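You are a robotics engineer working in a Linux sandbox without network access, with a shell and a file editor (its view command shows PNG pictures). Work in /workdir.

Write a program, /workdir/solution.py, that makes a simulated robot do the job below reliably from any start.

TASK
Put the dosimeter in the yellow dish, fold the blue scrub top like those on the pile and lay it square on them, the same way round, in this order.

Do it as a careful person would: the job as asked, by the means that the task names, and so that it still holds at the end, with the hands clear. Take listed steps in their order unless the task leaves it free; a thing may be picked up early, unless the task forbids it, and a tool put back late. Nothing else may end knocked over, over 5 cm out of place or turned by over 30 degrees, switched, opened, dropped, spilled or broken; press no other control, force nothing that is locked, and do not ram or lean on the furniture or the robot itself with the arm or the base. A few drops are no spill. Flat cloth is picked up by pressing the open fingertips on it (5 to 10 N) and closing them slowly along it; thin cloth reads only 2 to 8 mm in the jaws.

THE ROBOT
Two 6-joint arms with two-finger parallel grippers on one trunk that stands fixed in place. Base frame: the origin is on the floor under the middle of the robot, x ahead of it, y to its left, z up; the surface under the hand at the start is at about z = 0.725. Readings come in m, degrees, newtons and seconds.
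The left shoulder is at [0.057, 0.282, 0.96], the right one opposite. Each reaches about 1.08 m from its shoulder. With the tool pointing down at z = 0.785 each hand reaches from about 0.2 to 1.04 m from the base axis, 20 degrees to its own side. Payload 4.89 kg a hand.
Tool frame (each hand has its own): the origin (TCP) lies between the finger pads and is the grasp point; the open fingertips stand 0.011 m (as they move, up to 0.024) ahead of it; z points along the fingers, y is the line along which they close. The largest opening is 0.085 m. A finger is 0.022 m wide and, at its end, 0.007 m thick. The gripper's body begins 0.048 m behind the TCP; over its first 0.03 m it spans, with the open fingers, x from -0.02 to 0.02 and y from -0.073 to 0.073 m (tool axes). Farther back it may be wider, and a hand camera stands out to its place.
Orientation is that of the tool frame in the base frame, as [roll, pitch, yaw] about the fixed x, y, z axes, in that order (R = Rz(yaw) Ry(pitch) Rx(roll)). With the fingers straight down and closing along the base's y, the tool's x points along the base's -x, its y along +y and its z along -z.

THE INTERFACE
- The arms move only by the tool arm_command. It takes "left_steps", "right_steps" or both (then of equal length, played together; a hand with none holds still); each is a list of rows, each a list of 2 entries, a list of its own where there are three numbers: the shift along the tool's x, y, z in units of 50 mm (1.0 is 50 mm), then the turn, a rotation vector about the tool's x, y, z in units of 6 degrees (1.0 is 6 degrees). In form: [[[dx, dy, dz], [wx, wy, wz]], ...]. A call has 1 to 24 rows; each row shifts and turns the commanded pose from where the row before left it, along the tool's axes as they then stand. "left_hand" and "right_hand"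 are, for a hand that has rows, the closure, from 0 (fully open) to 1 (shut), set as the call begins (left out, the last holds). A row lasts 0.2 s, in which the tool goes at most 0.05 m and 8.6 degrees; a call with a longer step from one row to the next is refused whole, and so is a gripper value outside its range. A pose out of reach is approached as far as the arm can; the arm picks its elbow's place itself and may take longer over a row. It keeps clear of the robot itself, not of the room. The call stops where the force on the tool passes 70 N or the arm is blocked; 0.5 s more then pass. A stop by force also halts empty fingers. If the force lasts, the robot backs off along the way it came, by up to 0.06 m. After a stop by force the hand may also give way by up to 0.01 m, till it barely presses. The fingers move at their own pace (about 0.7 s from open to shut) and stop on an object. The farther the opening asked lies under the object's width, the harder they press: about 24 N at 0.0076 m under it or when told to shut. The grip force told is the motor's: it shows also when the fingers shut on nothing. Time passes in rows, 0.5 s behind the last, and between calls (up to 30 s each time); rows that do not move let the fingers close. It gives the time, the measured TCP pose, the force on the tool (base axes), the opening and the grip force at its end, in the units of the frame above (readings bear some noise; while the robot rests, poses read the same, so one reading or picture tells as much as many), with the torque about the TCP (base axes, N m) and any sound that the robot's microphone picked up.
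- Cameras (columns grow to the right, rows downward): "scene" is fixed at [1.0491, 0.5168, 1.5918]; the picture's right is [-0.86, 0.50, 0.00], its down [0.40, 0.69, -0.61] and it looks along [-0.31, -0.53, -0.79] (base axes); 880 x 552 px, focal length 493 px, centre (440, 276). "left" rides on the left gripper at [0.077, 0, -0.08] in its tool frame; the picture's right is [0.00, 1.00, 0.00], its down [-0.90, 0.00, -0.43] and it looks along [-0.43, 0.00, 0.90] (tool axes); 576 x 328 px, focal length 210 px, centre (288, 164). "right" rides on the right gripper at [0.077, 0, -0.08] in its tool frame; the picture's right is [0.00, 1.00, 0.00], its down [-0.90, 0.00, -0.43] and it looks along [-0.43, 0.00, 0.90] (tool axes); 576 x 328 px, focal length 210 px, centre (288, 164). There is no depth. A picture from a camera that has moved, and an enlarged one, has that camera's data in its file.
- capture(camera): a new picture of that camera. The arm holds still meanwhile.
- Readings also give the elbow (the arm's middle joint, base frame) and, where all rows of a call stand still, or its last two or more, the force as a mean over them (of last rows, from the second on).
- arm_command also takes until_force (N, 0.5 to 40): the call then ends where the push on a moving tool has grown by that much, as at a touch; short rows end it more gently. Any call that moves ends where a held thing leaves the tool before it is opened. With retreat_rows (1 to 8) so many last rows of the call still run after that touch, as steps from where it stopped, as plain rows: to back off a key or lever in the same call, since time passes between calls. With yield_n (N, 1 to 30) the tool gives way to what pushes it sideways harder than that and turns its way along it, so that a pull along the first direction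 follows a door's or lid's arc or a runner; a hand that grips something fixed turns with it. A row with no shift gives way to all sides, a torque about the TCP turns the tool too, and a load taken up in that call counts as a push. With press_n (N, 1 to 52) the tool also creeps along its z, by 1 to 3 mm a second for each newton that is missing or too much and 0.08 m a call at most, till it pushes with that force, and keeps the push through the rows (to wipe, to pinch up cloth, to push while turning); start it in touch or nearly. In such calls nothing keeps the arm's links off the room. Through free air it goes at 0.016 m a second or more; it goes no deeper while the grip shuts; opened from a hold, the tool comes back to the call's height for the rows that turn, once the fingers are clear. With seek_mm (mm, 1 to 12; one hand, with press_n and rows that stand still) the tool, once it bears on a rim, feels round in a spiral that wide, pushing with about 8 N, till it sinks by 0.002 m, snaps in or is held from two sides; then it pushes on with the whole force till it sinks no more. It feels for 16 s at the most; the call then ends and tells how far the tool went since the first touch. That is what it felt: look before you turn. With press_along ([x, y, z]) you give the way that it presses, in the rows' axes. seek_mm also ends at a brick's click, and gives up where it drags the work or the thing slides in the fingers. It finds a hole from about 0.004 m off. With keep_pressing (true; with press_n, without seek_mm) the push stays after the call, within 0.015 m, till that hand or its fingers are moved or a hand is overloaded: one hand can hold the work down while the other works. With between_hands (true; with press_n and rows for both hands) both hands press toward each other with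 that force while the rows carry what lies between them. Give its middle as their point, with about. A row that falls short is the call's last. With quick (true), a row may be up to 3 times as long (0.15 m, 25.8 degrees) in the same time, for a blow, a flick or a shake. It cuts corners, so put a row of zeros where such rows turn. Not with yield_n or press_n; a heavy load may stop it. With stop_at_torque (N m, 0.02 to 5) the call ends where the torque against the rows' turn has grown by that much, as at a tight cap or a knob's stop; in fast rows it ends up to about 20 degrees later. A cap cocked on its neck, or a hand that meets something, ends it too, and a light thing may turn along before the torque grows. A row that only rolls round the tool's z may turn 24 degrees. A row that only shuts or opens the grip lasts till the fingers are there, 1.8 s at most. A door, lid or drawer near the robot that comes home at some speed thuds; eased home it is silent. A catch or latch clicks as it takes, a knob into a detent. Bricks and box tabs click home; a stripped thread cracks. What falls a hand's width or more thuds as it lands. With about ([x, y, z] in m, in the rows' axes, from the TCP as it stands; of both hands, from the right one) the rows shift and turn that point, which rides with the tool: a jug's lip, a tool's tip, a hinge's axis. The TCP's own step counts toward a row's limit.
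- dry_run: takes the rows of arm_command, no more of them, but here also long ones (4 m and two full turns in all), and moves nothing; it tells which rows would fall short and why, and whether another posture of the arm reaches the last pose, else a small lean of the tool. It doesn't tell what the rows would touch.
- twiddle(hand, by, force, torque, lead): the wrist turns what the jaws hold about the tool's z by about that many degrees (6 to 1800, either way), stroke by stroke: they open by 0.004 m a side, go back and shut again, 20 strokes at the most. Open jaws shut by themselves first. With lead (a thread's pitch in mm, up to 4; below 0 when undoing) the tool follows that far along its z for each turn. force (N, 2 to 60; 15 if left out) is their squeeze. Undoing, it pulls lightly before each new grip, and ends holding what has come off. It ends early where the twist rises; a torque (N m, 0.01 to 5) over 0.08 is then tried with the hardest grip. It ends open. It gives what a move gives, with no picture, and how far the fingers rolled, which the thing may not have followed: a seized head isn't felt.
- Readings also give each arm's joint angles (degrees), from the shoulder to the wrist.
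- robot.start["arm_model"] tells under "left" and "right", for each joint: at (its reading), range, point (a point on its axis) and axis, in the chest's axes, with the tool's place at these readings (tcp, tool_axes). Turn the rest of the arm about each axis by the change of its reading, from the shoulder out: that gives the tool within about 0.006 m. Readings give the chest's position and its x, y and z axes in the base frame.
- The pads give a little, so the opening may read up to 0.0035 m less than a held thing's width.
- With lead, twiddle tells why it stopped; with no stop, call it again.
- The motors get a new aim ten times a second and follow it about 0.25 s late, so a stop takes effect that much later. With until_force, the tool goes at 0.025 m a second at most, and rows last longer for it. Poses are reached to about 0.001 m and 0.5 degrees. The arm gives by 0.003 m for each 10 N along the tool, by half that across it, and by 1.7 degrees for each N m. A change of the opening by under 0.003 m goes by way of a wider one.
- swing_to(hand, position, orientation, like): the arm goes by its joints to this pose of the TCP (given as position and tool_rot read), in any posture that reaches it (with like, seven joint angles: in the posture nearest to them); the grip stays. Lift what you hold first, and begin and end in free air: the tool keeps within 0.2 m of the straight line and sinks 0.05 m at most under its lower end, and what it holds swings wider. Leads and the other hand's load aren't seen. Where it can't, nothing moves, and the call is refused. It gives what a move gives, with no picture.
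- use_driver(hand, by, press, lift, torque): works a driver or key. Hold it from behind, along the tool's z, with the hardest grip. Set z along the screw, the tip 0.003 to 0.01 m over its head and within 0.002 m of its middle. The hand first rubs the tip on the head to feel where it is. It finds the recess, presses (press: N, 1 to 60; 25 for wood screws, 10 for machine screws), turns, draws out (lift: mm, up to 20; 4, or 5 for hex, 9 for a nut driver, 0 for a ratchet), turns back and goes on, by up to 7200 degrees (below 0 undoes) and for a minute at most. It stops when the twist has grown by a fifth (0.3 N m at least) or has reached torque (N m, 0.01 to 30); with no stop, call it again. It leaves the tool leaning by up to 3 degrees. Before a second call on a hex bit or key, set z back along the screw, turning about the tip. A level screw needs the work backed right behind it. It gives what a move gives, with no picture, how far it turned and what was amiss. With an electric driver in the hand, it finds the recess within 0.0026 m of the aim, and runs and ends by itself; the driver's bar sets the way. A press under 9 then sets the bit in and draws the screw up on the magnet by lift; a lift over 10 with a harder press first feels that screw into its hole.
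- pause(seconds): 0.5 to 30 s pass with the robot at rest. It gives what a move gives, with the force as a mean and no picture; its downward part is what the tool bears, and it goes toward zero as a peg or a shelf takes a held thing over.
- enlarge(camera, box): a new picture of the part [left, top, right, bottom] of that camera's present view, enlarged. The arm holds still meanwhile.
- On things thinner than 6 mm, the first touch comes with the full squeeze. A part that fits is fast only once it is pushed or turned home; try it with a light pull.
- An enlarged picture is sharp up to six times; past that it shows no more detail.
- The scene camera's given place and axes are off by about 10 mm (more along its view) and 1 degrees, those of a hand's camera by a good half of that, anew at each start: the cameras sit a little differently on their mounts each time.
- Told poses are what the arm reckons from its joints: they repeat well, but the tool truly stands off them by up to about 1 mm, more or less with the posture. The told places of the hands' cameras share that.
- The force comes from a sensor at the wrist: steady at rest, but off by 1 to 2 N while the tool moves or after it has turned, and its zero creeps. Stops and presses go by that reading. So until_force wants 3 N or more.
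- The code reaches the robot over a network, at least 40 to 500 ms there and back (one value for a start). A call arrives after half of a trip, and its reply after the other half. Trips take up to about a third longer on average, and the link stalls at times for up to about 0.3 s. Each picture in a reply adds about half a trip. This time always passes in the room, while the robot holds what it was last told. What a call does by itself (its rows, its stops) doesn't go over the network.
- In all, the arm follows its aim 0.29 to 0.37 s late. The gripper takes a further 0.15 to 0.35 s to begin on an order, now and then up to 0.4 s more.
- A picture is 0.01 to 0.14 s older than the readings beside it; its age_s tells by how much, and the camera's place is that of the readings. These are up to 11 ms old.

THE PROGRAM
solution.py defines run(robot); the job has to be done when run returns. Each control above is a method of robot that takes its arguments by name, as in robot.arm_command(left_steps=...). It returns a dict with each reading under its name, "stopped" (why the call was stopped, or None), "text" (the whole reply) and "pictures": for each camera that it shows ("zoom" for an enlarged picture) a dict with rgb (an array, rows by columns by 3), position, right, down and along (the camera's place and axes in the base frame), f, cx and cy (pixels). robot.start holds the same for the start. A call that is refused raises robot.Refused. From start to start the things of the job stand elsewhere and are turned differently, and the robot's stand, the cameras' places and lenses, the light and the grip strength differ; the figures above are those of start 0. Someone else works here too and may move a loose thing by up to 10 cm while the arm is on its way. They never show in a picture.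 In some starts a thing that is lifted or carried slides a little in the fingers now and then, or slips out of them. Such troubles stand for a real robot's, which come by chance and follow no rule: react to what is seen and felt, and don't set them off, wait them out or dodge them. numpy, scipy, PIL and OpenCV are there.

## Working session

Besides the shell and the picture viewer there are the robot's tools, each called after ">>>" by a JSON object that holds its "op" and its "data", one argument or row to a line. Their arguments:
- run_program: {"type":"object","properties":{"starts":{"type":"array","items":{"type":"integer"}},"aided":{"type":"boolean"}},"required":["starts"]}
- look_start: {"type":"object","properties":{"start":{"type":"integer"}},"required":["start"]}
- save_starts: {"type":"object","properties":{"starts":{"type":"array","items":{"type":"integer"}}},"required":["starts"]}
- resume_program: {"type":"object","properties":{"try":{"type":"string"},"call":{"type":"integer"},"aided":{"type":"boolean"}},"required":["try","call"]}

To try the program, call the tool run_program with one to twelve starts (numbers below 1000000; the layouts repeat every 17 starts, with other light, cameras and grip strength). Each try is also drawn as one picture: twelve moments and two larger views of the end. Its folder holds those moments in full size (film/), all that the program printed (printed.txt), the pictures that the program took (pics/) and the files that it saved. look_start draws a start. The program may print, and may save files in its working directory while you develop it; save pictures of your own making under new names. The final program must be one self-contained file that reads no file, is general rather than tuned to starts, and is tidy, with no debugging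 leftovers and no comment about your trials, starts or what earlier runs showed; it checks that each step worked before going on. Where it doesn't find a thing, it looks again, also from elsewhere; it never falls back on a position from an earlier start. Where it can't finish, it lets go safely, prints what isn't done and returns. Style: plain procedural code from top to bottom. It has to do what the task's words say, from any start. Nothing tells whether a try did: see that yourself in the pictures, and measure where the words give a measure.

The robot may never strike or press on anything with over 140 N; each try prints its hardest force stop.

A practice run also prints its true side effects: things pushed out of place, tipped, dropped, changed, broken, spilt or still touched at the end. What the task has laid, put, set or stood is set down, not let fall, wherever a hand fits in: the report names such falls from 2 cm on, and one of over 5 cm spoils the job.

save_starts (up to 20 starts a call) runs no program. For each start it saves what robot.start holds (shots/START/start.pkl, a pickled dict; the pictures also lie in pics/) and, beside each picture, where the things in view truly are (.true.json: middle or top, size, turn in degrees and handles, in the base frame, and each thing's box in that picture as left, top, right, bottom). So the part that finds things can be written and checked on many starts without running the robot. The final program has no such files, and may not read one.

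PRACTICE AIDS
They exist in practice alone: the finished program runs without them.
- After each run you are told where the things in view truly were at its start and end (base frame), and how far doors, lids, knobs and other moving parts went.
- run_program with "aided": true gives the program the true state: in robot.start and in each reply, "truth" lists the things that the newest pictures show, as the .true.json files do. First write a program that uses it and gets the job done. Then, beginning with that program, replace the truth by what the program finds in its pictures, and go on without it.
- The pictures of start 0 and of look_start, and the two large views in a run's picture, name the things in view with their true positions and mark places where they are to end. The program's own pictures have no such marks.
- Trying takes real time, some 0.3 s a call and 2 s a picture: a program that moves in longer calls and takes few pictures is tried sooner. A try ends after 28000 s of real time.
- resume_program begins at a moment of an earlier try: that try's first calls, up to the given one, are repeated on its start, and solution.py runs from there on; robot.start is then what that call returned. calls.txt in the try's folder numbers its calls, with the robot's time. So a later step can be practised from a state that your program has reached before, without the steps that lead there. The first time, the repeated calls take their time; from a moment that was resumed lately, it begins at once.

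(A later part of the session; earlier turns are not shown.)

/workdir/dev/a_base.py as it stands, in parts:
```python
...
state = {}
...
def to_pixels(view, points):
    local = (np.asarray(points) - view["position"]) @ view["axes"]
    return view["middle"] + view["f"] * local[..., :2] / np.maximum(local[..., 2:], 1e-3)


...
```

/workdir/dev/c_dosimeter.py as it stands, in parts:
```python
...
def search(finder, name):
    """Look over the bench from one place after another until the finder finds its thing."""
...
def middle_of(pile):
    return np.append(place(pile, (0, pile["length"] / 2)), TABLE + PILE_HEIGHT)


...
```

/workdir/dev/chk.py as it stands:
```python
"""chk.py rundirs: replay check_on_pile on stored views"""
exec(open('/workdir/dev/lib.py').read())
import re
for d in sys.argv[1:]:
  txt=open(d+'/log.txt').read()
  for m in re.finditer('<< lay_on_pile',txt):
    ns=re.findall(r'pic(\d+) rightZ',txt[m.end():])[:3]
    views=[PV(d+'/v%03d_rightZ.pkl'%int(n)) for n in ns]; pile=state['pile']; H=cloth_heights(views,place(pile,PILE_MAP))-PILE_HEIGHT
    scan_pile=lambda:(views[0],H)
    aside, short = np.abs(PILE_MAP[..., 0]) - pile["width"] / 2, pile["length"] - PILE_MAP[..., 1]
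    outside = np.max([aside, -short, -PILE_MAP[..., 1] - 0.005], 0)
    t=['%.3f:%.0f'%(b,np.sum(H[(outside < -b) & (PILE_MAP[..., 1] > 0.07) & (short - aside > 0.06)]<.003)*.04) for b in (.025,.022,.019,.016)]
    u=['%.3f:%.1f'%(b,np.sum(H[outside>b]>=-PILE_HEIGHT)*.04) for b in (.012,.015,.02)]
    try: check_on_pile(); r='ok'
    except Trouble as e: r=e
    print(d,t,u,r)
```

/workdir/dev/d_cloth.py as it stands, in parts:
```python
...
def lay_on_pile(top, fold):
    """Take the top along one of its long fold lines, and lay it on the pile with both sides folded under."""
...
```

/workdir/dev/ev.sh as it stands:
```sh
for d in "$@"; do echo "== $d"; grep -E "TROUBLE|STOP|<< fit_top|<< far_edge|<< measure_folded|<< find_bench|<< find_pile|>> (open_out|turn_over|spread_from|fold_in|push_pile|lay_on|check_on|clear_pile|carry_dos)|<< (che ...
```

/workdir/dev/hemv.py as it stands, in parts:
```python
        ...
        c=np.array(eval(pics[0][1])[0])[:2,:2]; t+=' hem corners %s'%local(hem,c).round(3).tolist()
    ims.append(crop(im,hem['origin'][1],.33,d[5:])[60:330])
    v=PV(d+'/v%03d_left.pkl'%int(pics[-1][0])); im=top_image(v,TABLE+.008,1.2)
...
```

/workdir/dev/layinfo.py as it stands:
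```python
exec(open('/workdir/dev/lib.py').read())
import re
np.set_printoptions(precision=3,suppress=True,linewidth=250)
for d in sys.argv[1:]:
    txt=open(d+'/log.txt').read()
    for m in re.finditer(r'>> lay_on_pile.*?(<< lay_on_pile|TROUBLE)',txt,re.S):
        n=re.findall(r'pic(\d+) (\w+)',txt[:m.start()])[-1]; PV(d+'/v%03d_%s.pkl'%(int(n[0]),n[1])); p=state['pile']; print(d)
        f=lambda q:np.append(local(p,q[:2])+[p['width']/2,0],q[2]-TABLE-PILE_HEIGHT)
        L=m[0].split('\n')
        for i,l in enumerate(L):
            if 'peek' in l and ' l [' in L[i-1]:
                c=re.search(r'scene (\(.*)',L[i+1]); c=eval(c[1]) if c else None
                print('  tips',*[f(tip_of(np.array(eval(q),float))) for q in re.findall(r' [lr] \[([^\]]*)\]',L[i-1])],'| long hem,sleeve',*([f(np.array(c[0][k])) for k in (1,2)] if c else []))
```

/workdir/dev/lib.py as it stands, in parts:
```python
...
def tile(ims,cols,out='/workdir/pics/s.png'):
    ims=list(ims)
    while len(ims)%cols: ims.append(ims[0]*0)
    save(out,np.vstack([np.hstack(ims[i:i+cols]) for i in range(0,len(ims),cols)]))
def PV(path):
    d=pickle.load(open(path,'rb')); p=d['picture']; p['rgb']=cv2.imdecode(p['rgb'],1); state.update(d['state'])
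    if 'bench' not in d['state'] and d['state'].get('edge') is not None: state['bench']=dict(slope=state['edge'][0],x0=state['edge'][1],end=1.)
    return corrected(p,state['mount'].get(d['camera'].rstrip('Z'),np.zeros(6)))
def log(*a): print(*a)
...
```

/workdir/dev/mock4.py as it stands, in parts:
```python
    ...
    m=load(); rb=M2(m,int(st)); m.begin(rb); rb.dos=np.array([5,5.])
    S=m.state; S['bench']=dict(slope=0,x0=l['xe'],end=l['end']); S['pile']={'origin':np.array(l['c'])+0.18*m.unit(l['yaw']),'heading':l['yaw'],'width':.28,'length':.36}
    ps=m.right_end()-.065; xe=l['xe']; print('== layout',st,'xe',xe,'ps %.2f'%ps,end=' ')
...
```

View /workdir/pics/s1.png

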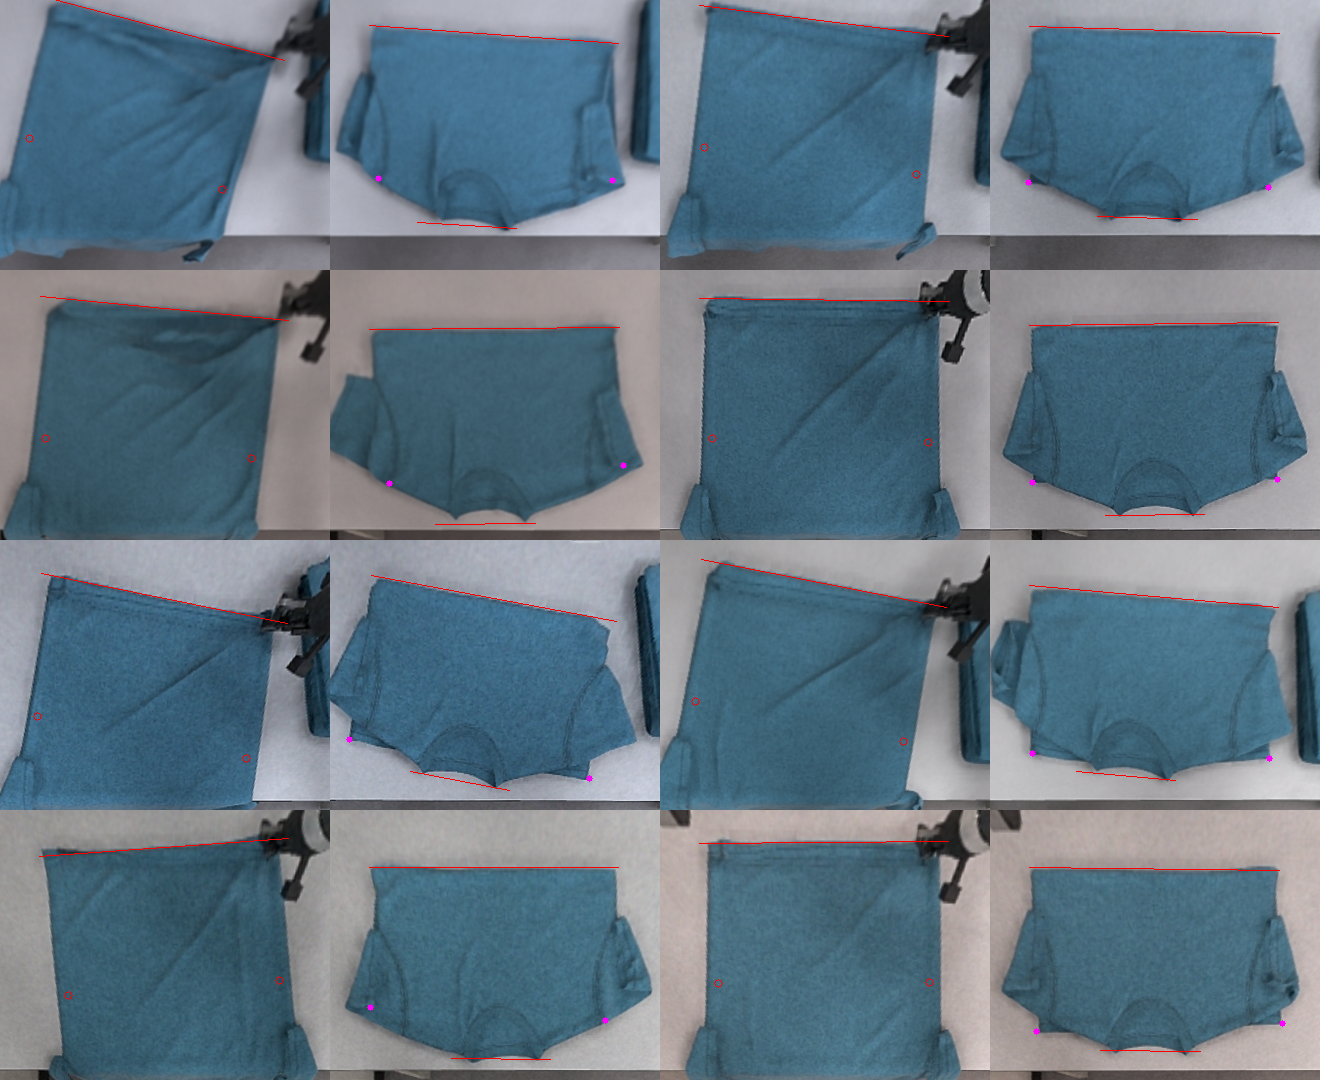

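View /workdir/pics/s.png

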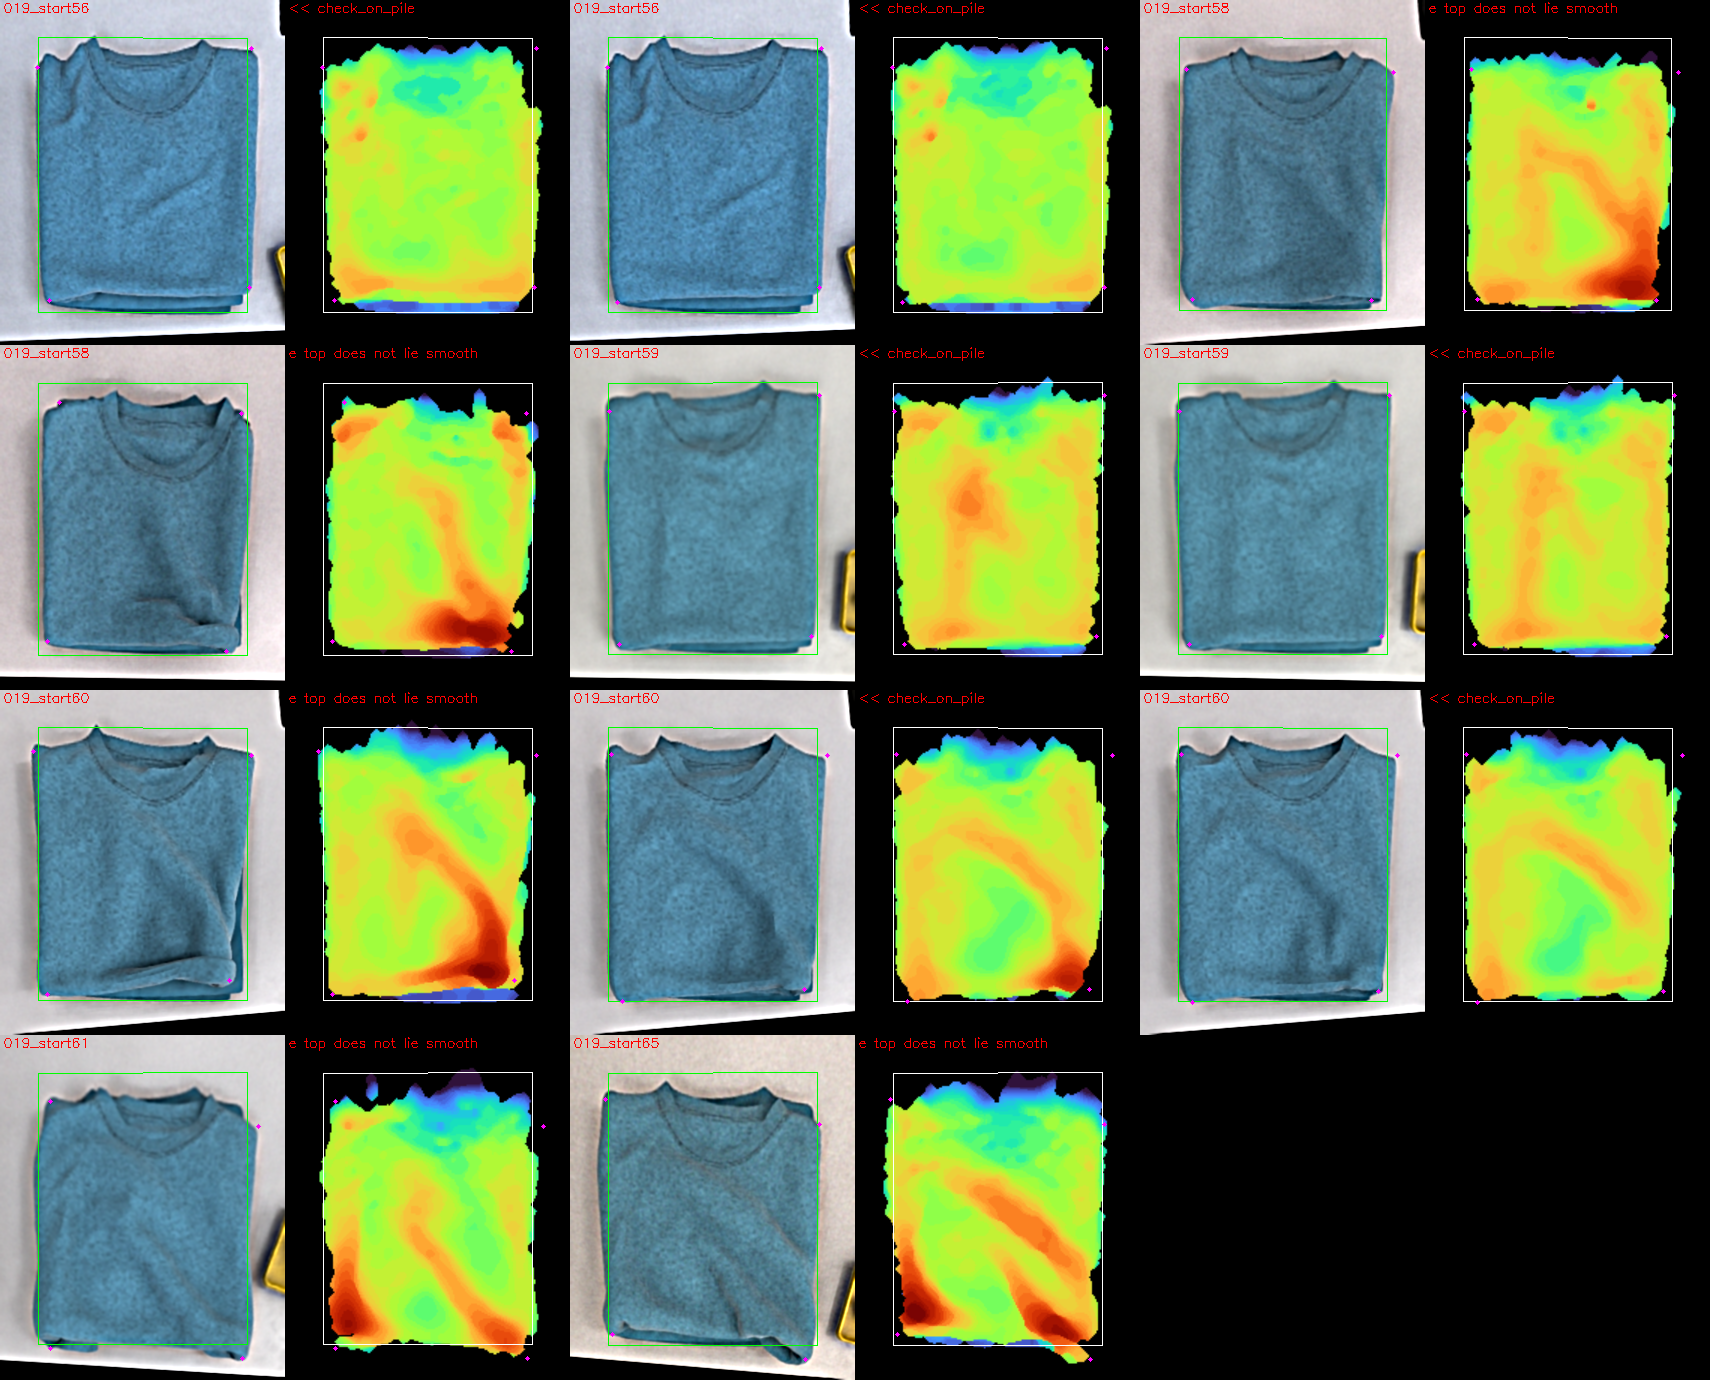

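```bash
cd /workdir; tail -5 runs/019_start52/log.txt | cut -c1-200; ls runs/019_start52/*.pkl | wc -l; wc runs/019_start5[28]/log.txt;  W=130 sh dev/ev.sh runs/019_start{51,52,58,60,61,62,65} | grep -vE "find_pile|find_bench|carry_dos|far_edge|hang_before|measure_folded|fold_in_two|spread_from_hem|>> check" | sed -E "s/\{'origin': //; s/'heading'/h/; s/(lay_on_pile|spread_from_sleeves|turn_over).*/\1/"
```

```text
[ 724.2  6765] pic340 right ([[0.985, -0.18, 0.766], [1.011, -0.271, 0.766], [0.923, -0.159, 0.766], [0.887, -0.225, 0.778]], [1.026, -0.192, 0.766], 0.29, 0.8)
[ 724.2  6766] pic341 rightZ
[ 724.2  6767] >> find_neckline {'f': 332.1, 'middle': array([288.3, 203.9]), 'position': array([ 0.685, -0.217,  1.242])} {'origin': array([ 1.032, -0.198]), 'heading': 1.477, 'width': 0.28, 'length'
[ 724.2  6767] << find_neckline {'origin': array([ 1.035, -0.203]), 'heading': 1.477, 'width': 0.28, 'length': 0.364}
[ 724.2  6767] << check_on_pile None
98
   617  10209  63929 runs/019_start52/log.txt
   818  13786  86376 runs/019_start58/log.txt
  1435  23995 150305 total
== runs/019_start51
[  68.8    92] >> open_out
[ 126.7  1000] << fit_top ([0.797, 0.091]), h: -126.433, 'score': 0.866}
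[ 126.7  1005] >> spread_from_sleeves
[ 244.9  2556] >> lay_on_pile
[ 293.2  3268] TROUBLE the top sticks out from the pile
[ 300.9  3277] >> clear_pile
[ 335.7  3610] >> open_out
[ 396.1  4205] << fit_top ([0.874, 0.173]), h: -138.656, 'score': 0.703}
[ 396.1  4208] >> spread_from_sleeves
[ 510.3  5130] >> lay_on_pile
[ 556.3  5604] << check_on_pile None
[ 587.4  5674] TROUBLE the top's collar does not show where the others' do
== runs/019_start52
[  70.4    99] >> open_out
[ 129.7  1001] << fit_top ([0.95 , 0.021]), h: -116.513, 'score': 0.745}
[ 129.7  1007] >> turn_over
[ 132.9  1044] << fit_top ([ 0.932, -0.004]), h: -119.861, 'score': 0.923}
[ 178.7  1626] << fit_top ([ 0.795, -0.009]), h: -109.112, 'score': 0.689}
[ 178.7  1632] >> turn_over
[ 222.8  2210] << fit_top ([0.962, 0.026]), h: -118.103, 'score': 0.707}
[ 222.8  2216] >> spread_from_sleeves
[ 255.9  2721] TROUBLE the top's hem does not lie open
[ 261.8  2728] >> clear_pile
[ 270.4  2744] >> open_out
[ 333.4  3501] << fit_top ([1.025, 0.036]), h: -114.452, 'score': 0.494}
[ 402.8  4213] << fit_top ([0.848, 0.224]), h: -173.647, 'score': 0.431}
[ 469.1  4754] << fit_top ([0.836, 0.188]), h: -138.5, 'score': 0.883}
[ 469.1  4757] >> turn_over
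[ 473.3  4797] << fit_top ([0.778, 0.027]), h: -154.039, 'score': 0.919}
[ 523.6  5221] << fit_top ([ 0.897, -0.062]), h: -85.552, 'score': 0.587}
[ 523.6  5226] >> spread_from_sleeves
[ 643.4  6278] >> lay_on_pile
[ 692.9  6691] << check_on_pile None
[ 724.2  6767] << check_on_pile None
== runs/019_start58
[  76.4   106] >> open_out
[ 140.0  1074] << fit_top ([ 0.742, -0.027]), h: -129.515, 'score': 0.917}
[ 140.0  1080] >> spread_from_sleeves
[ 256.0  2605] >> push_pile 0.12
[ 273.9  2631] >> lay_on_pile
[ 322.5  3335] TROUBLE the top does not lie smooth
[ 329.9  3342] >> clear_pile
[ 365.6  3718] >> push_pile -0.117
[ 382.3  3742] >> open_out
[ 444.5  4340] << fit_top ([1.003, 0.049]), h: -109.772, 'score': 0.388}
[ 467.4  4485] call220 19r 2.0s l [0.908, -0.086, 0.89, 20, -13, 96] F[0.0, 1.4, -3.7] g0.0000 {'quick': True} STOP stopped in row
[ 467.4  4485] TROUBLE the left hand has no hold on the cloth
[ 475.8  4493] >> clear_pile
[ 485.4  4506] >> open_out
[ 556.3  5099] << fit_top ([ 1.054, -0.17 ]), h: -90.801, 'score': 0.55}
[ 556.3  5102] >> turn_over
[ 614.4  5579] << fit_top ([ 1.094, -0.088]), h: -68.771, 'score': 0.563}
[ 614.4  5583] >> turn_over
[ 664.6  6082] << fit_top ([ 1.082, -0.172]), h: -86.849, 'score': 0.516}
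[ 733.2  6554] << fit_top ([ 1.041, -0.124]), h: -94.104, 'score': 0.561}
[ 733.2  6558] >> turn_over
[ 778.8  6907] << fit_top ([ 0.756, -0.039]), h: -117.502, 'score': 0.924}
[ 778.8  6911] >> spread_from_sleeves
[ 893.4  7729] >> push_pile 0.135
[ 912.3  7745] >> lay_on_pile
[ 962.7  8054] TROUBLE the top does not lie smooth
[ 970.8  8060] >> clear_pile
[1004.5  8269] >> push_pile -0.134
== runs/019_start60
[  95.4   118] >> open_out
[ 157.0   950] << fit_top ([0.759, 0.068]), h: -126.368, 'score': 0.904}
[ 157.0   961] >> spread_from_sleeves
[ 281.7  2573] >> lay_on_pile
[ 335.9  3314] TROUBLE the top does not lie smooth
[ 344.6  3322] >> clear_pile
[ 386.2  3722] >> open_out
[ 456.9  4384] << fit_top ([0.824, 0.12 ]), h: -140.419, 'score': 0.792}
[ 456.9  4391] >> spread_from_sleeves
[ 584.2  5416] >> lay_on_pile
[ 636.9  5920] << check_on_pile None
[ 678.2  6026] << check_on_pile None
== runs/019_start61
[  89.3   119] >> open_out
[ 157.5  1106] << fit_top ([0.809, 0.148]), h: -128.094, 'score': 0.881}
[ 157.5  1116] >> spread_from_sleeves
[ 287.5  2721] >> lay_on_pile
[ 345.4  3458] TROUBLE the top does not lie smooth
[ 355.0  3466] >> clear_pile
[ 396.2  3841] >> open_out
[ 464.2  4389] << fit_top ([0.879, 0.358]), h: -166.656, 'score': 0.473}
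[ 531.5  4935] << fit_top ([0.913, 0.227]), h: -167.519, 'score': 0.337}
[ 604.2  5543] << fit_top ([1.041, 0.234]), h: -111.695, 'score': 0.354}
[ 677.1  6162] << fit_top ([0.935, 0.383]), h: -166.052, 'score': 0.51}
[ 681.1  6178] TROUBLE the top does not open out
[ 690.7  6185] >> clear_pile
== runs/019_start62
[  68.8    94] >> open_out
[ 129.6  1010] << fit_top ([1.124, 0.03 ]), h: -98.726, 'score': 0.424}
[ 196.2  1868] << fit_top ([1.161, 0.221]), h: -81.419, 'score': 0.323}
[ 258.6  3097] << fit_top ([0.998, 0.244]), h: -153.987, 'score': 0.459}
[ 323.9  3848] << fit_top ([0.999, 0.306]), h: -157.843, 'score': 0.497}
[ 327.4  3877] TROUBLE the top does not open out
[ 335.9  3887] >> clear_pile
[ 344.4  3900] >> open_out
[ 409.2  4426] << fit_top ([0.95 , 0.003]), h: -152.932, 'score': 0.41}
[ 439.5  4640] TROUBLE the right hand cannot reach [0.92 0.2  0.72]
[ 447.5  4709] >> clear_pile
[ 457.1  4721] >> open_out
[ 474.3  4836] call232 22r 3.0s l [0.794, 0.156, 1.083, 0, 0, 82] F[1.1, 1.2, -1.7] g0.0000 {'quick': True} STOP stopped in row 12
[ 474.3  4836] TROUBLE the left hand has no hold on the cloth
[ 481.2  4849] >> clear_pile
[ 489.2  4861] >> open_out
[ 553.1  5353] << fit_top ([0.895, 0.174]), h: -136.464, 'score': 0.839}
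[ 553.1  5357] >> turn_over
[ 557.1  5395] << fit_top ([ 0.889, -0.061]), h: -137.318, 'score': 0.609}
[ 610.8  5911] << fit_top ([ 0.868, -0.06 ]), h: -102.08, 'score': 0.5}
[ 624.3  5983] call298 2r 1.2s l [0.806, -0.019, 0.763, 0, 0, -17] F[1.5, 0.8, 0.4] g0.0000  STOP stopped in row 2 (left hand): th
[ 638.0  6095] call304 2r 1.2s l [0.808, -0.018, 0.765, 0, 0, -16] F[0.4, -0.2, 0.9] g0.0000  STOP stopped in row 2 (left hand): t
[ 653.2  6191] call311 2r 1.3s l [0.806, -0.017, 0.764, 0, 0, -17] F[0.9, -0.3, 0.2] g0.0008  STOP stopped in row 2 (left hand): t
[ 653.2  6191] TROUBLE the left hand has no hold on the cloth
[ 660.9  6199] >> clear_pile
== runs/019_start65
[  80.3   108] >> open_out
[ 143.0  1001] << fit_top ([0.81 , 0.172]), h: -126.553, 'score': 0.884}
[ 143.0  1010] >> spread_from_sleeves
[ 263.9  2483] >> lay_on_pile
[ 315.9  3232] TROUBLE the top does not lie smooth
[ 324.6  3241] >> clear_pile
[ 362.1  3674] >> open_out
[ 426.3  4436] << fit_top ([0.905, 0.256]), h: -136.912, 'score': 0.689}
[ 426.3  4442] >> turn_over
[ 431.3  4489] << fit_top ([ 0.895, -0.098]), h: -135.511, 'score': 0.419}
[ 482.0  4947] << fit_top ([0.804, 0.014]), h: -99.571, 'score': 0.566}
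[ 482.0  4952] >> turn_over
[ 531.7  5390] << fit_top ([0.995, 0.178]), h: -125.625, 'score': 0.379}
[ 595.8  5952] << fit_top ([1.028, 0.105]), h: -49.845, 'score': 0.308}
[ 666.9  6471] << fit_top ([0.897, 0.306]), h: -163.754, 'score': 0.363}
[ 729.6  6905] << fit_top ([0.811, 0.244]), h: -168.395, 'score': 0.343}
[ 733.4  6919] TROUBLE the top does not open out
[ 742.3  6927] >> clear_pile
```

```bash
cd /workdir; cat dev/tops.py; sed -i "s/for m in re.finditer('<< lay_on_pile',txt):/for m in re.finditer(r'\\\\] << lay_on_pile',txt):/" dev/hm.py dev/chk.py; python3 dev/hm.py 6 runs/019_start5[1-5] | cut -c1-170
```

```text
"""tops.py cols[,skip[,percent]] rundir...: all views from above with the pinches that follow"""
exec(open('/workdir/dev/lib.py').read())
import re,time
ims=[]; a=list(map(int,sys.argv[1].split(','))); cols,skip,pc=a+[0,0,100][len(a):]
for d in sys.argv[2:]:
    txt=open(d+'/log.txt').read(); ms=list(re.finditer(r'>> look_at_cloth.*?pic(\d+) (left|right)',txt,re.S))
    for k,m in list(enumerate(ms))[skip:]:
        seg=txt[m.end():ms[k+1].start() if k+1<len(ms) else None]
        v=PV(d+'/v%03d_%s.pkl'%(int(m[1]),m[2])); im=top_image(v); t=d.split('/')[-1].replace('_start','.')+' #'+m[1]
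        g=cv2.GaussianBlur(im.astype('f4'),(0,0),1.0); im=np.clip(g+1.5*(g-cv2.GaussianBlur(g,(0,0),4)),0,255).astype('u1')
        r=re.search(r"<< fit_top .*?'origin': array\(\[ *([-\d.]+) *, *([-\d.]+) *\]\), 'heading': ([-\d.]+).*?'score': ([-\d.]+)",seg)
        if r:
            top={'origin':np.array([float(r[1]),float(r[2])]),'heading':float(r[3])}; t+=' %s h%.0f'%(r[4],top['heading'])
            if float(r[4])>.5: draw_top(im,top)
        draw(im,corners(state['pile']),(0,255,0),True)
        tr=state['truth'].get('blue scrub top')
        if tr:
            for i,c in enumerate(tr['own_corners']+[tr['neck']]): cv2.circle(im,tuple(to_cells(c[:2])),3,[(255,0,0),(255,140,0),(255,255,0),(255,255,255),(255,0,255)][i],-1)
        for l in re.findall(r'call\d+ [^\n]*press_n',seg):
            for q in re.findall(r' ([lr]) \[([^\]]*)\].*? g([-\d.]+)',l):
                if float(q[2])<.02:
                    c=tuple(to_cells(tip_of(np.array(eval(q[1]),float))[:2])); cv2.drawMarker(im,c,(0,0,0),0,9); t+=' %s%.1f'%(q[0],1000*float(q[2]))
        ims.append(cv2.resize(crop(im,pile_side()+.36,.48)[30:350].copy(),None,fx=pc/100,fy=pc/100,interpolation=cv2.INTER_AREA))
        cv2.putText(ims[-1],t,(3,12),0,.45,(200,0,0),1)
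    while len(ims)%cols and len(sys.argv)>3 and cols<6: ims.append(ims[0]*0)
tile(ims,cols)
019_start51 L[-0.3 -0.9 -2.3] R[1.3 2.1 1.5] near[-1.6  0.2  0.4] neck[-2.1  1.2] top4.9 TRUE out[ 1.8  1.6 -0.5 -1.2] z0.815  sticks out from the pile
019_start51 L[-2.1 -1.3 -0.7] R[ 1.1  0.3 -0.1] near[-1.1 -0.5 -0.5] neck[-1.9  0.5] top3.9 TRUE out[-1.2  0.6 -0.7 -1.7] z0.808 << check_on_pile
019_start51 L[-2.9 -1.5 -0.7] R[ 1.5  0.7 -0.9] near[-1.1 -0.3 -0.3] neck[-3.3  1.5] top3.5 TRUE out[-1.1  0.6 -0.7 -1.7] z0.801 show where the others' do
019_start52 L[-0.8 -0.2 -0.4] R[1.2 0.2 0.4] near[-1.4 -1.  -1.4] neck[-0.4 -1.1] top2.9 TRUE out[ 0.6  1.2 -0.6 -1.6] z0.802 << check_on_pile
019_start52 L[-1.4 -0.4 -0.6] R[1.2 0.4 0.4] near[-1.8 -1.  -1.4] neck[-0.6 -0.3] top3.1 TRUE out[ 0.6  1.2 -0.3 -1.6] z0.800 << check_on_pile
019_start53 L[-0.5  0.3 -0.7] R[ 0.9 -0.1 -0.9] near[-0.   0.2 -0.6] neck[-0.4 -0.3] top4.1 TRUE out[ 0.   1.1 -0.6 -1.7] z0.806 << check_on_pile
019_start53 L[-0.5  0.5 -0.5] R[ 0.7 -0.1 -0.9] near[-0.2  0.4 -0. ] neck[-0.4 -0.3] top3.9 TRUE out[ 0.1  1.1 -0.5 -1.7] z0.805 << check_on_pile
019_start54 L[-2.4 -0.6 -1.6] R[-1.6  0.8  0. ] near[-0.9 -0.9 -1.5] neck[-1.1 -0.9] top4.5 TRUE out[ 0.   0.5  0.1 -1.5] z0.807 << check_on_pile
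019_start54 L[-2.6 -0.6 -1.6] R[-1.4  0.6  0.4] near[-1.1 -0.9 -1.3] neck[-1.1 -0.9] top3.5 TRUE out[ 0.4  0.6  0.1 -1.5] z0.799 << check_on_pile
019_start55 L[-0.6 -0.6 -0.4] R[ 0.4 -0.8 -1. ] near[-0.8 -0.4 -1.2] neck[ 1.1 -0.3] top3.7 TRUE out[ 0.4  0.2 -1.  -1.3] z0.807 << check_on_pile
019_start55 L[-0.  -0.6 -0.6] R[ 0.4 -1.  -1. ] near[-0.8 -0.6 -1.2] neck[ 0.9 -0.4] top3.7 TRUE out[ 0.4  0.5 -1.  -1.3] z0.799 << check_on_pile
```

View /workdir/pics/s.png

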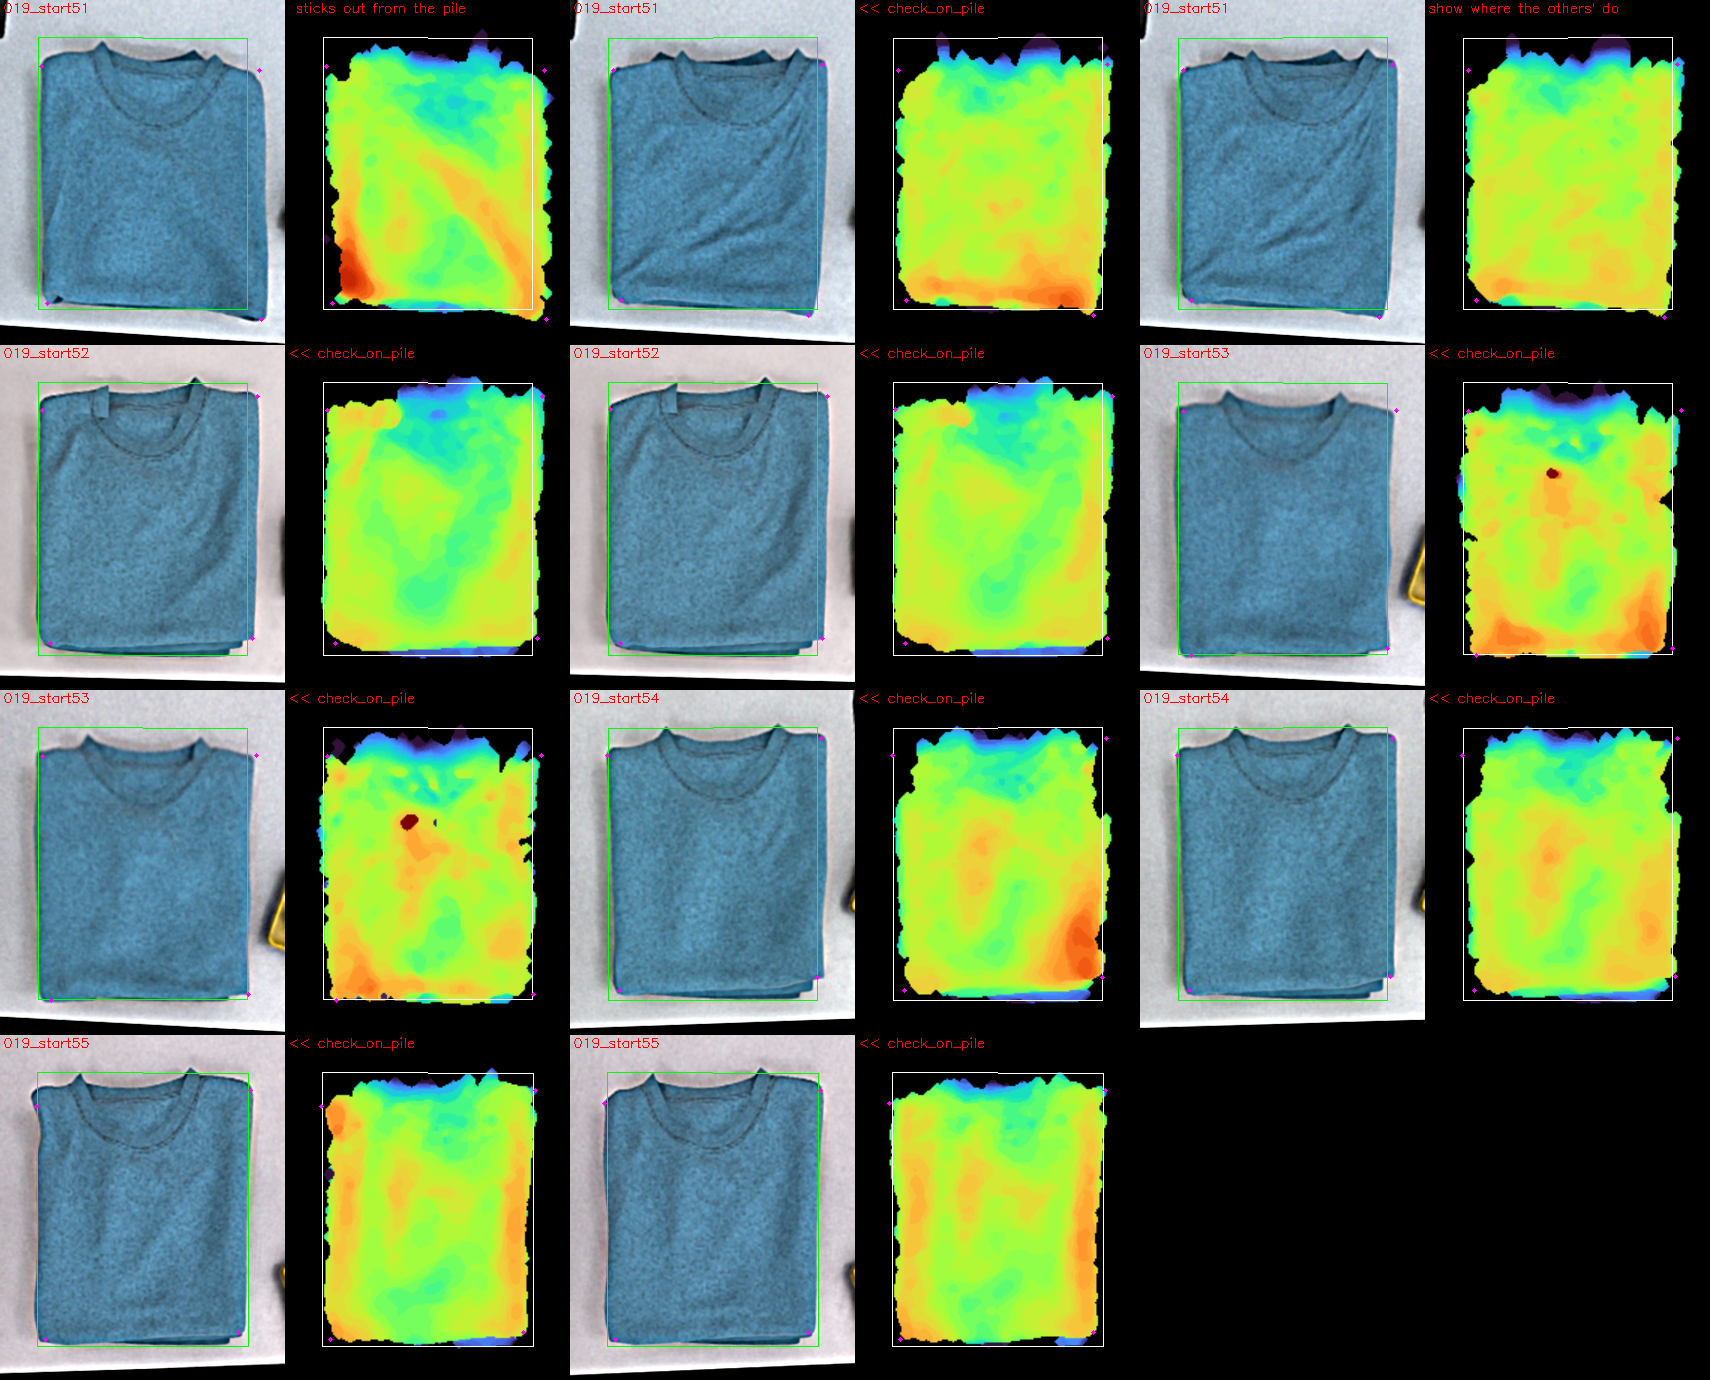

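```bash
cd /workdir; sed -i 's/ims.append(crop(im,hem/0 and ims.append(crop(im,hem/; s/.33,.%.3f.%top\[.length.\])/.33,d[5:]+" %.3f"%top["length"])/' dev/hemv.py; python3 dev/hemv.py 5 runs/019_* | sed 's/hem corners.*then//'; for d in runs/019_*; do awk '/>> lay_on_pile/{f=1;n=0} /<< lay_on_pile N/{f=0; print FILENAME} f&&/call/{n++; if(n>=4) {s=""; for(i=1;i<=NF;i++) if($i ~ /^g0/) s=s" "substr($i,2)*1000; printf "%s |", s}}' $d/log.txt; done
```

```text
019_start51 0.364   [[0.269, 0.047], [-0.221, 0.027]]
019_start51 0.362   [[0.219, 0.044], [-0.246, 0.058]]
019_start52 0.361   [[0.265, 0.044], [-0.213, 0.031]]
019_start53 0.374   [[0.257, 0.076], [-0.218, 0.052]]
019_start54 0.366   [[0.265, 0.05], [-0.224, 0.037]]
019_start55 0.374   [[0.277, 0.05], [-0.208, 0.048]]
019_start56 0.364   [[0.266, 0.05], [-0.22, 0.032]]
019_start58 0.362   [[0.251, 0.041], [-0.216, 0.037]]
019_start58 0.343   [[0.242, 0.005], [-0.249, 0.011]]
019_start59 0.367   [[0.27, 0.055], [-0.22, 0.043]]
019_start60 0.373   [[0.266, 0.07], [-0.223, 0.053]]
019_start60 0.383   [[0.28, 0.088], [-0.195, 0.065]]
019_start61 0.382   [[0.276, 0.102], [-0.191, 0.067]]
019_start65 0.367   [[0.274, 0.067], [-0.212, 0.038]]
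 6.3 6.3 | 5.3 6.3 | 5.3 5.9 | 5 5 | 5.3 5 | 5.3 5 | 35.3 34.7 |runs/019_start51/log.txt
 6.9 6.3 | 6.9 6.3 | 5.9 5.9 | 5.3 5.3 | 5.3 5.3 | 5 5.3 | 5 5.3 | 34.7 35.3 |runs/019_start51/log.txt
 6.5 6.8 | 6.5 6.5 | 4.9 5.9 | 4.3 5.9 | 4.3 5.2 | 4.3 5.2 | 4.3 5.2 | 35.3 35.3 |runs/019_start52/log.txt
 6.4 6 | 6 5.5 | 6 5.5 | 5.5 4.8 | 5.5 4.8 | 5.5 4.4 | 4.8 4.4 | 34.7 35.7 |runs/019_start53/log.txt
 5.3 6.5 | 5.3 6.1 | 5.3 6.1 | 4.9 5.3 | 4.9 5.3 | 4.6 5.3 | 35.7 35.3 |runs/019_start54/log.txt
 6.4 6.9 | 6.4 6.4 | 6 6 | 6 4.8 | 6 4.8 | 5.6 4.8 | 5.6 4.8 | 35.6 34.9 |runs/019_start55/log.txt
 6 6 | 5.1 6 | 4.8 5.1 | 4.5 4.8 | 4.5 4.5 | 3.9 4.5 | 35.1 35.7 |runs/019_start56/log.txt
 6.8 7.2 | 6.5 6.8 | 5.9 6.8 | 5.9 6.8 | 5.9 6.5 | 4.3 6.5 | 35.6 35.6 |runs/019_start58/log.txt
 6.5 7.2 | 6.5 6.5 | 5.2 6.5 | 5.2 5.9 | 4.9 5.2 | 4.3 5.2 | 35.6 35.3 |runs/019_start58/log.txt
 6.5 6 | 6 5.3 | 5.3 4.8 | 4.3 4.8 | 4.3 4.8 | 4 4.8 | 34.8 34.8 |runs/019_start59/log.txt
 7.6 6.5 | 7.2 6.5 | 6.5 6.5 | 6.1 5.1 | 5.1 4.7 | 4.7 5.1 | 34.8 34.8 |runs/019_start60/log.txt
 6.5 6.8 | 6.1 6.5 | 5.5 6.1 | 5.1 4.7 | 4.7 4.7 | 4.7 4.7 | 34.8 34.8 |runs/019_start60/log.txt
 5.9 7.7 | 5.9 7.3 | 5.3 6.6 | 5.3 6.3 | 5.3 6.3 | 5.3 6.6 | 5.3 6.6 | 35.3 35.3 |runs/019_start61/log.txt
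 5.1 6.8 | 5.1 6.5 | 4.7 6.1 | 4.4 6.1 | 4.4 5.1 | 4.4 5.1 | 35.5 35.2 |runs/019_start65/log.txt
```

View /workdir/pics/s.png

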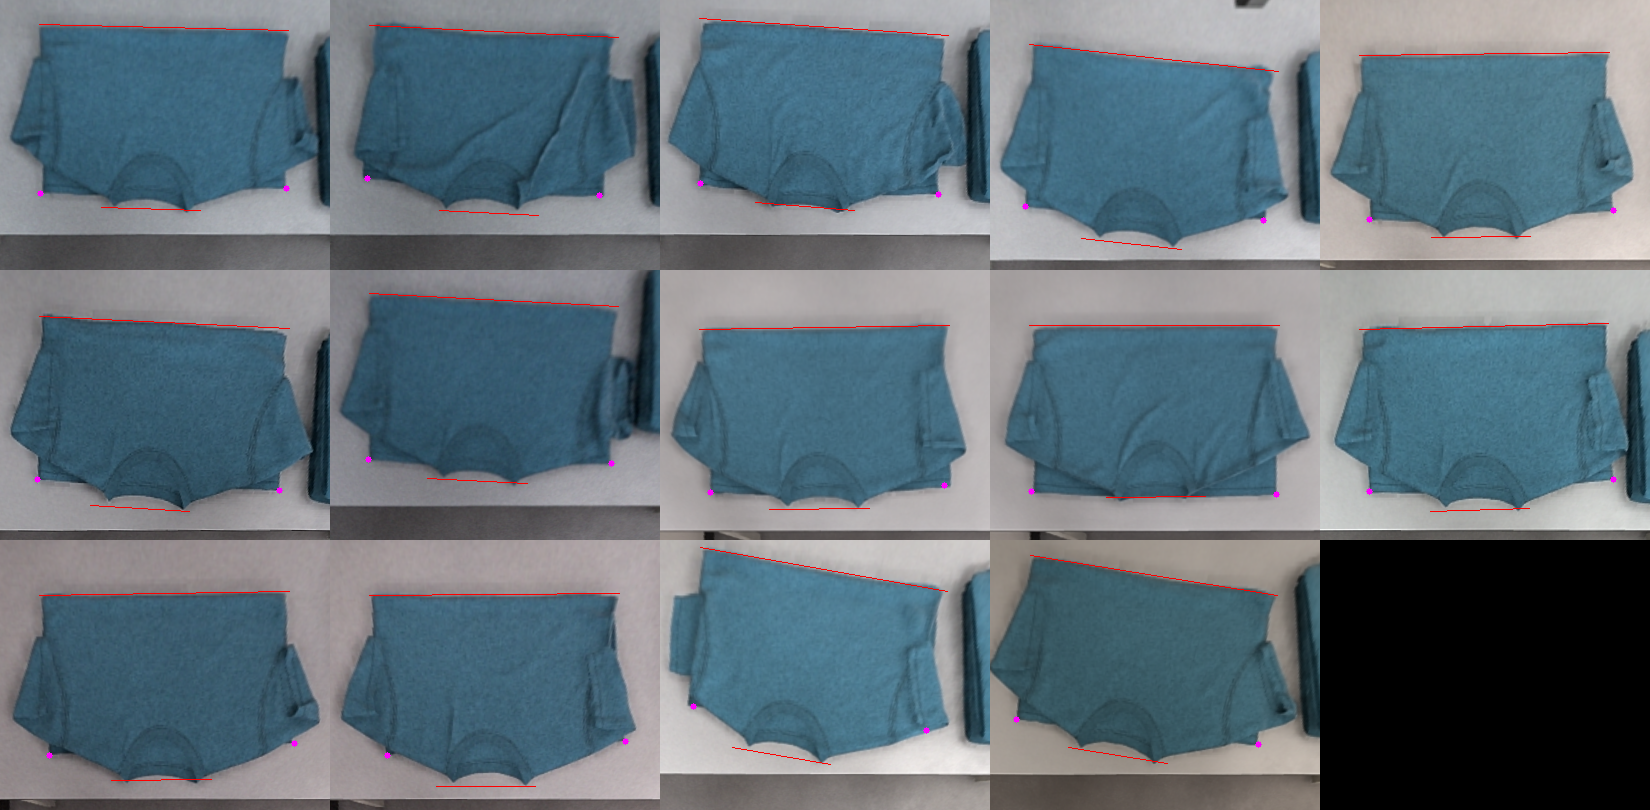

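```bash
cd /workdir; cat > dev/lays.py <<'EOF'
"""lays.py rundirs: scene views at the three peeks of the first lay"""
exec(open('/workdir/dev/lib.py').read())
import re
ims=[]
for d in sys.argv[1:]:
    txt=open(d+'/log.txt').read(); m=re.search(r'>> lay_on_pile.*?<< lay_on_pile',txt,re.S)
    for n,z in zip(re.findall(r'pic(\d+) scene',m[0]),(.33,.15,.05)):
        v=PV(d+'/v%03d_scene.pkl'%int(n)); c=to_pixels(v,middle_of(state['pile'])+[0,.15*(z>.3),z]); s=200 if z>.3 else 150
        im=cv2.resize(cv2.getRectSubPix(v['rgb'],(s,s),tuple(c)),(280,280),interpolation=cv2.INTER_CUBIC).astype('f4')
        im=np.clip((im+1.0*(im-cv2.GaussianBlur(im,(0,0),6)))*1.35,0,255).astype('u1'); cv2.putText(im,d[-2:],(3,12),0,.5,(255,0,0),1); ims.append(im)
tile(ims,6)
EOF
python3 dev/lays.py runs/019_start{51,54,61,56,65,59,58,60}; python3 dev/layinfo.py runs/019_* | awk 'NR%4==1||NR%4==2' | paste - - | sed 's/tips.*|//' | cut -c5-170; for s in 51 61 65 54 56 59 58 60; do awk '/>> lay_on_pile/{f=1;n=0} f&&/call/{n++; if(n==4||n==8) print} /<< lay_on/{exit}' runs/019_start$s/log.txt | sed -E "s/.*s l/$s l/; s/ F\[[^]]*\]//g; s/ g0[.0-9]*//g; s/\{.*//" | paste - -; done
```

```text
/019_start51	   long hem,sleeve [0.309 0.045 0.19 ] [0.281 0.199 0.073]
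/019_start51	   long hem,sleeve [0.308 0.063 0.149] [0.266 0.202 0.044]
/019_start52	   long hem,sleeve [0.301 0.033 0.188] [0.323 0.135 0.065]
/019_start53	   long hem,sleeve [0.311 0.049 0.195] [0.272 0.136 0.074]
/019_start54	   long hem,sleeve [0.29  0.016 0.203] [0.281 0.121 0.065]
/019_start55	   long hem,sleeve [ 0.284 -0.002  0.224] [0.272 0.106 0.083]
/019_start56	   long hem,sleeve [0.236 0.023 0.22 ] [0.263 0.119 0.075]
/019_start58	   long hem,sleeve [0.288 0.021 0.204] [0.276 0.137 0.066]
/019_start58	   long hem,sleeve [0.296 0.038 0.157] [0.286 0.177 0.058]
/019_start59	   long hem,sleeve [0.297 0.02  0.193] [0.274 0.106 0.068]
/019_start60	   long hem,sleeve [0.289 0.026 0.205] [0.276 0.123 0.075]
/019_start60	   long hem,sleeve [0.271 0.027 0.238] [0.276 0.111 0.081]
/019_start61	   long hem,sleeve [0.312 0.058 0.22 ] [0.296 0.181 0.081]
/019_start65	   long hem,sleeve [0.273 0.025 0.227] [0.258 0.149 0.085]
51 l [0.987, 0.083, 0.755, 17, -18, -46] r [0.736, 0.102, 0.755, 18, 0, -1] 	51 l [0.69, -0.372, 1.086, 26, -32, 113] r [0.937, -0.37, 1.086, 18, 1, 160]  
61 l [0.964, 0.136, 0.755, 10, -15, -55] r [0.722, 0.192, 0.755, 18, -3, -10] 	61 l [0.672, 0.023, 1.321, 15, -10, 142] r [0.908, 0.015, 1.307, 27, 66, 169]  
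65 l [0.954, 0.154, 0.754, 7, -10, -54] r [0.704, 0.205, 0.754, 12, -2, -10] 	65 l [0.715, -0.296, 1.088, 24, -26, 114] r [0.966, -0.288, 1.083, 16, 18, 140]  
54 l [0.941, 0.082, 0.755, 12, 3, -164] r [0.688, 0.093, 0.755, 12, 0, 0] 	54 l [0.646, -0.425, 1.081, 27, -40, 15] r [0.897, -0.446, 1.088, 18, 0, 152]  
56 l [0.979, 0.089, 0.755, 24, 5, -168] r [0.723, 0.118, 0.755, 31, -2, -3] 	56 l [0.749, -0.33, 1.084, 33, -35, 15] r [0.999, -0.352, 1.089, 24, 2, 155]  
59 l [0.942, 0.136, 0.755, 6, 2, -164] r [0.689, 0.149, 0.753, 6, 1, 1] 	59 l [0.631, -0.293, 1.086, 11, -14, 21] r [0.881, -0.293, 1.087, 12, 2, 156]  
58 l [0.936, 0.081, 0.755, 12, 3, -164] r [0.685, 0.096, 0.754, 12, 0, 1] 	58 l [0.648, -0.463, 1.076, 36, -55, 12] r [0.9, -0.507, 1.086, 12, -1, 148]  
60 l [0.943, 0.075, 0.754, 12, 3, -164] r [0.686, 0.086, 0.754, 12, 0, 1] 	60 l [0.718, -0.412, 1.077, 41, -52, 9] r [0.97, -0.465, 1.089, 18, -1, 145]  
```

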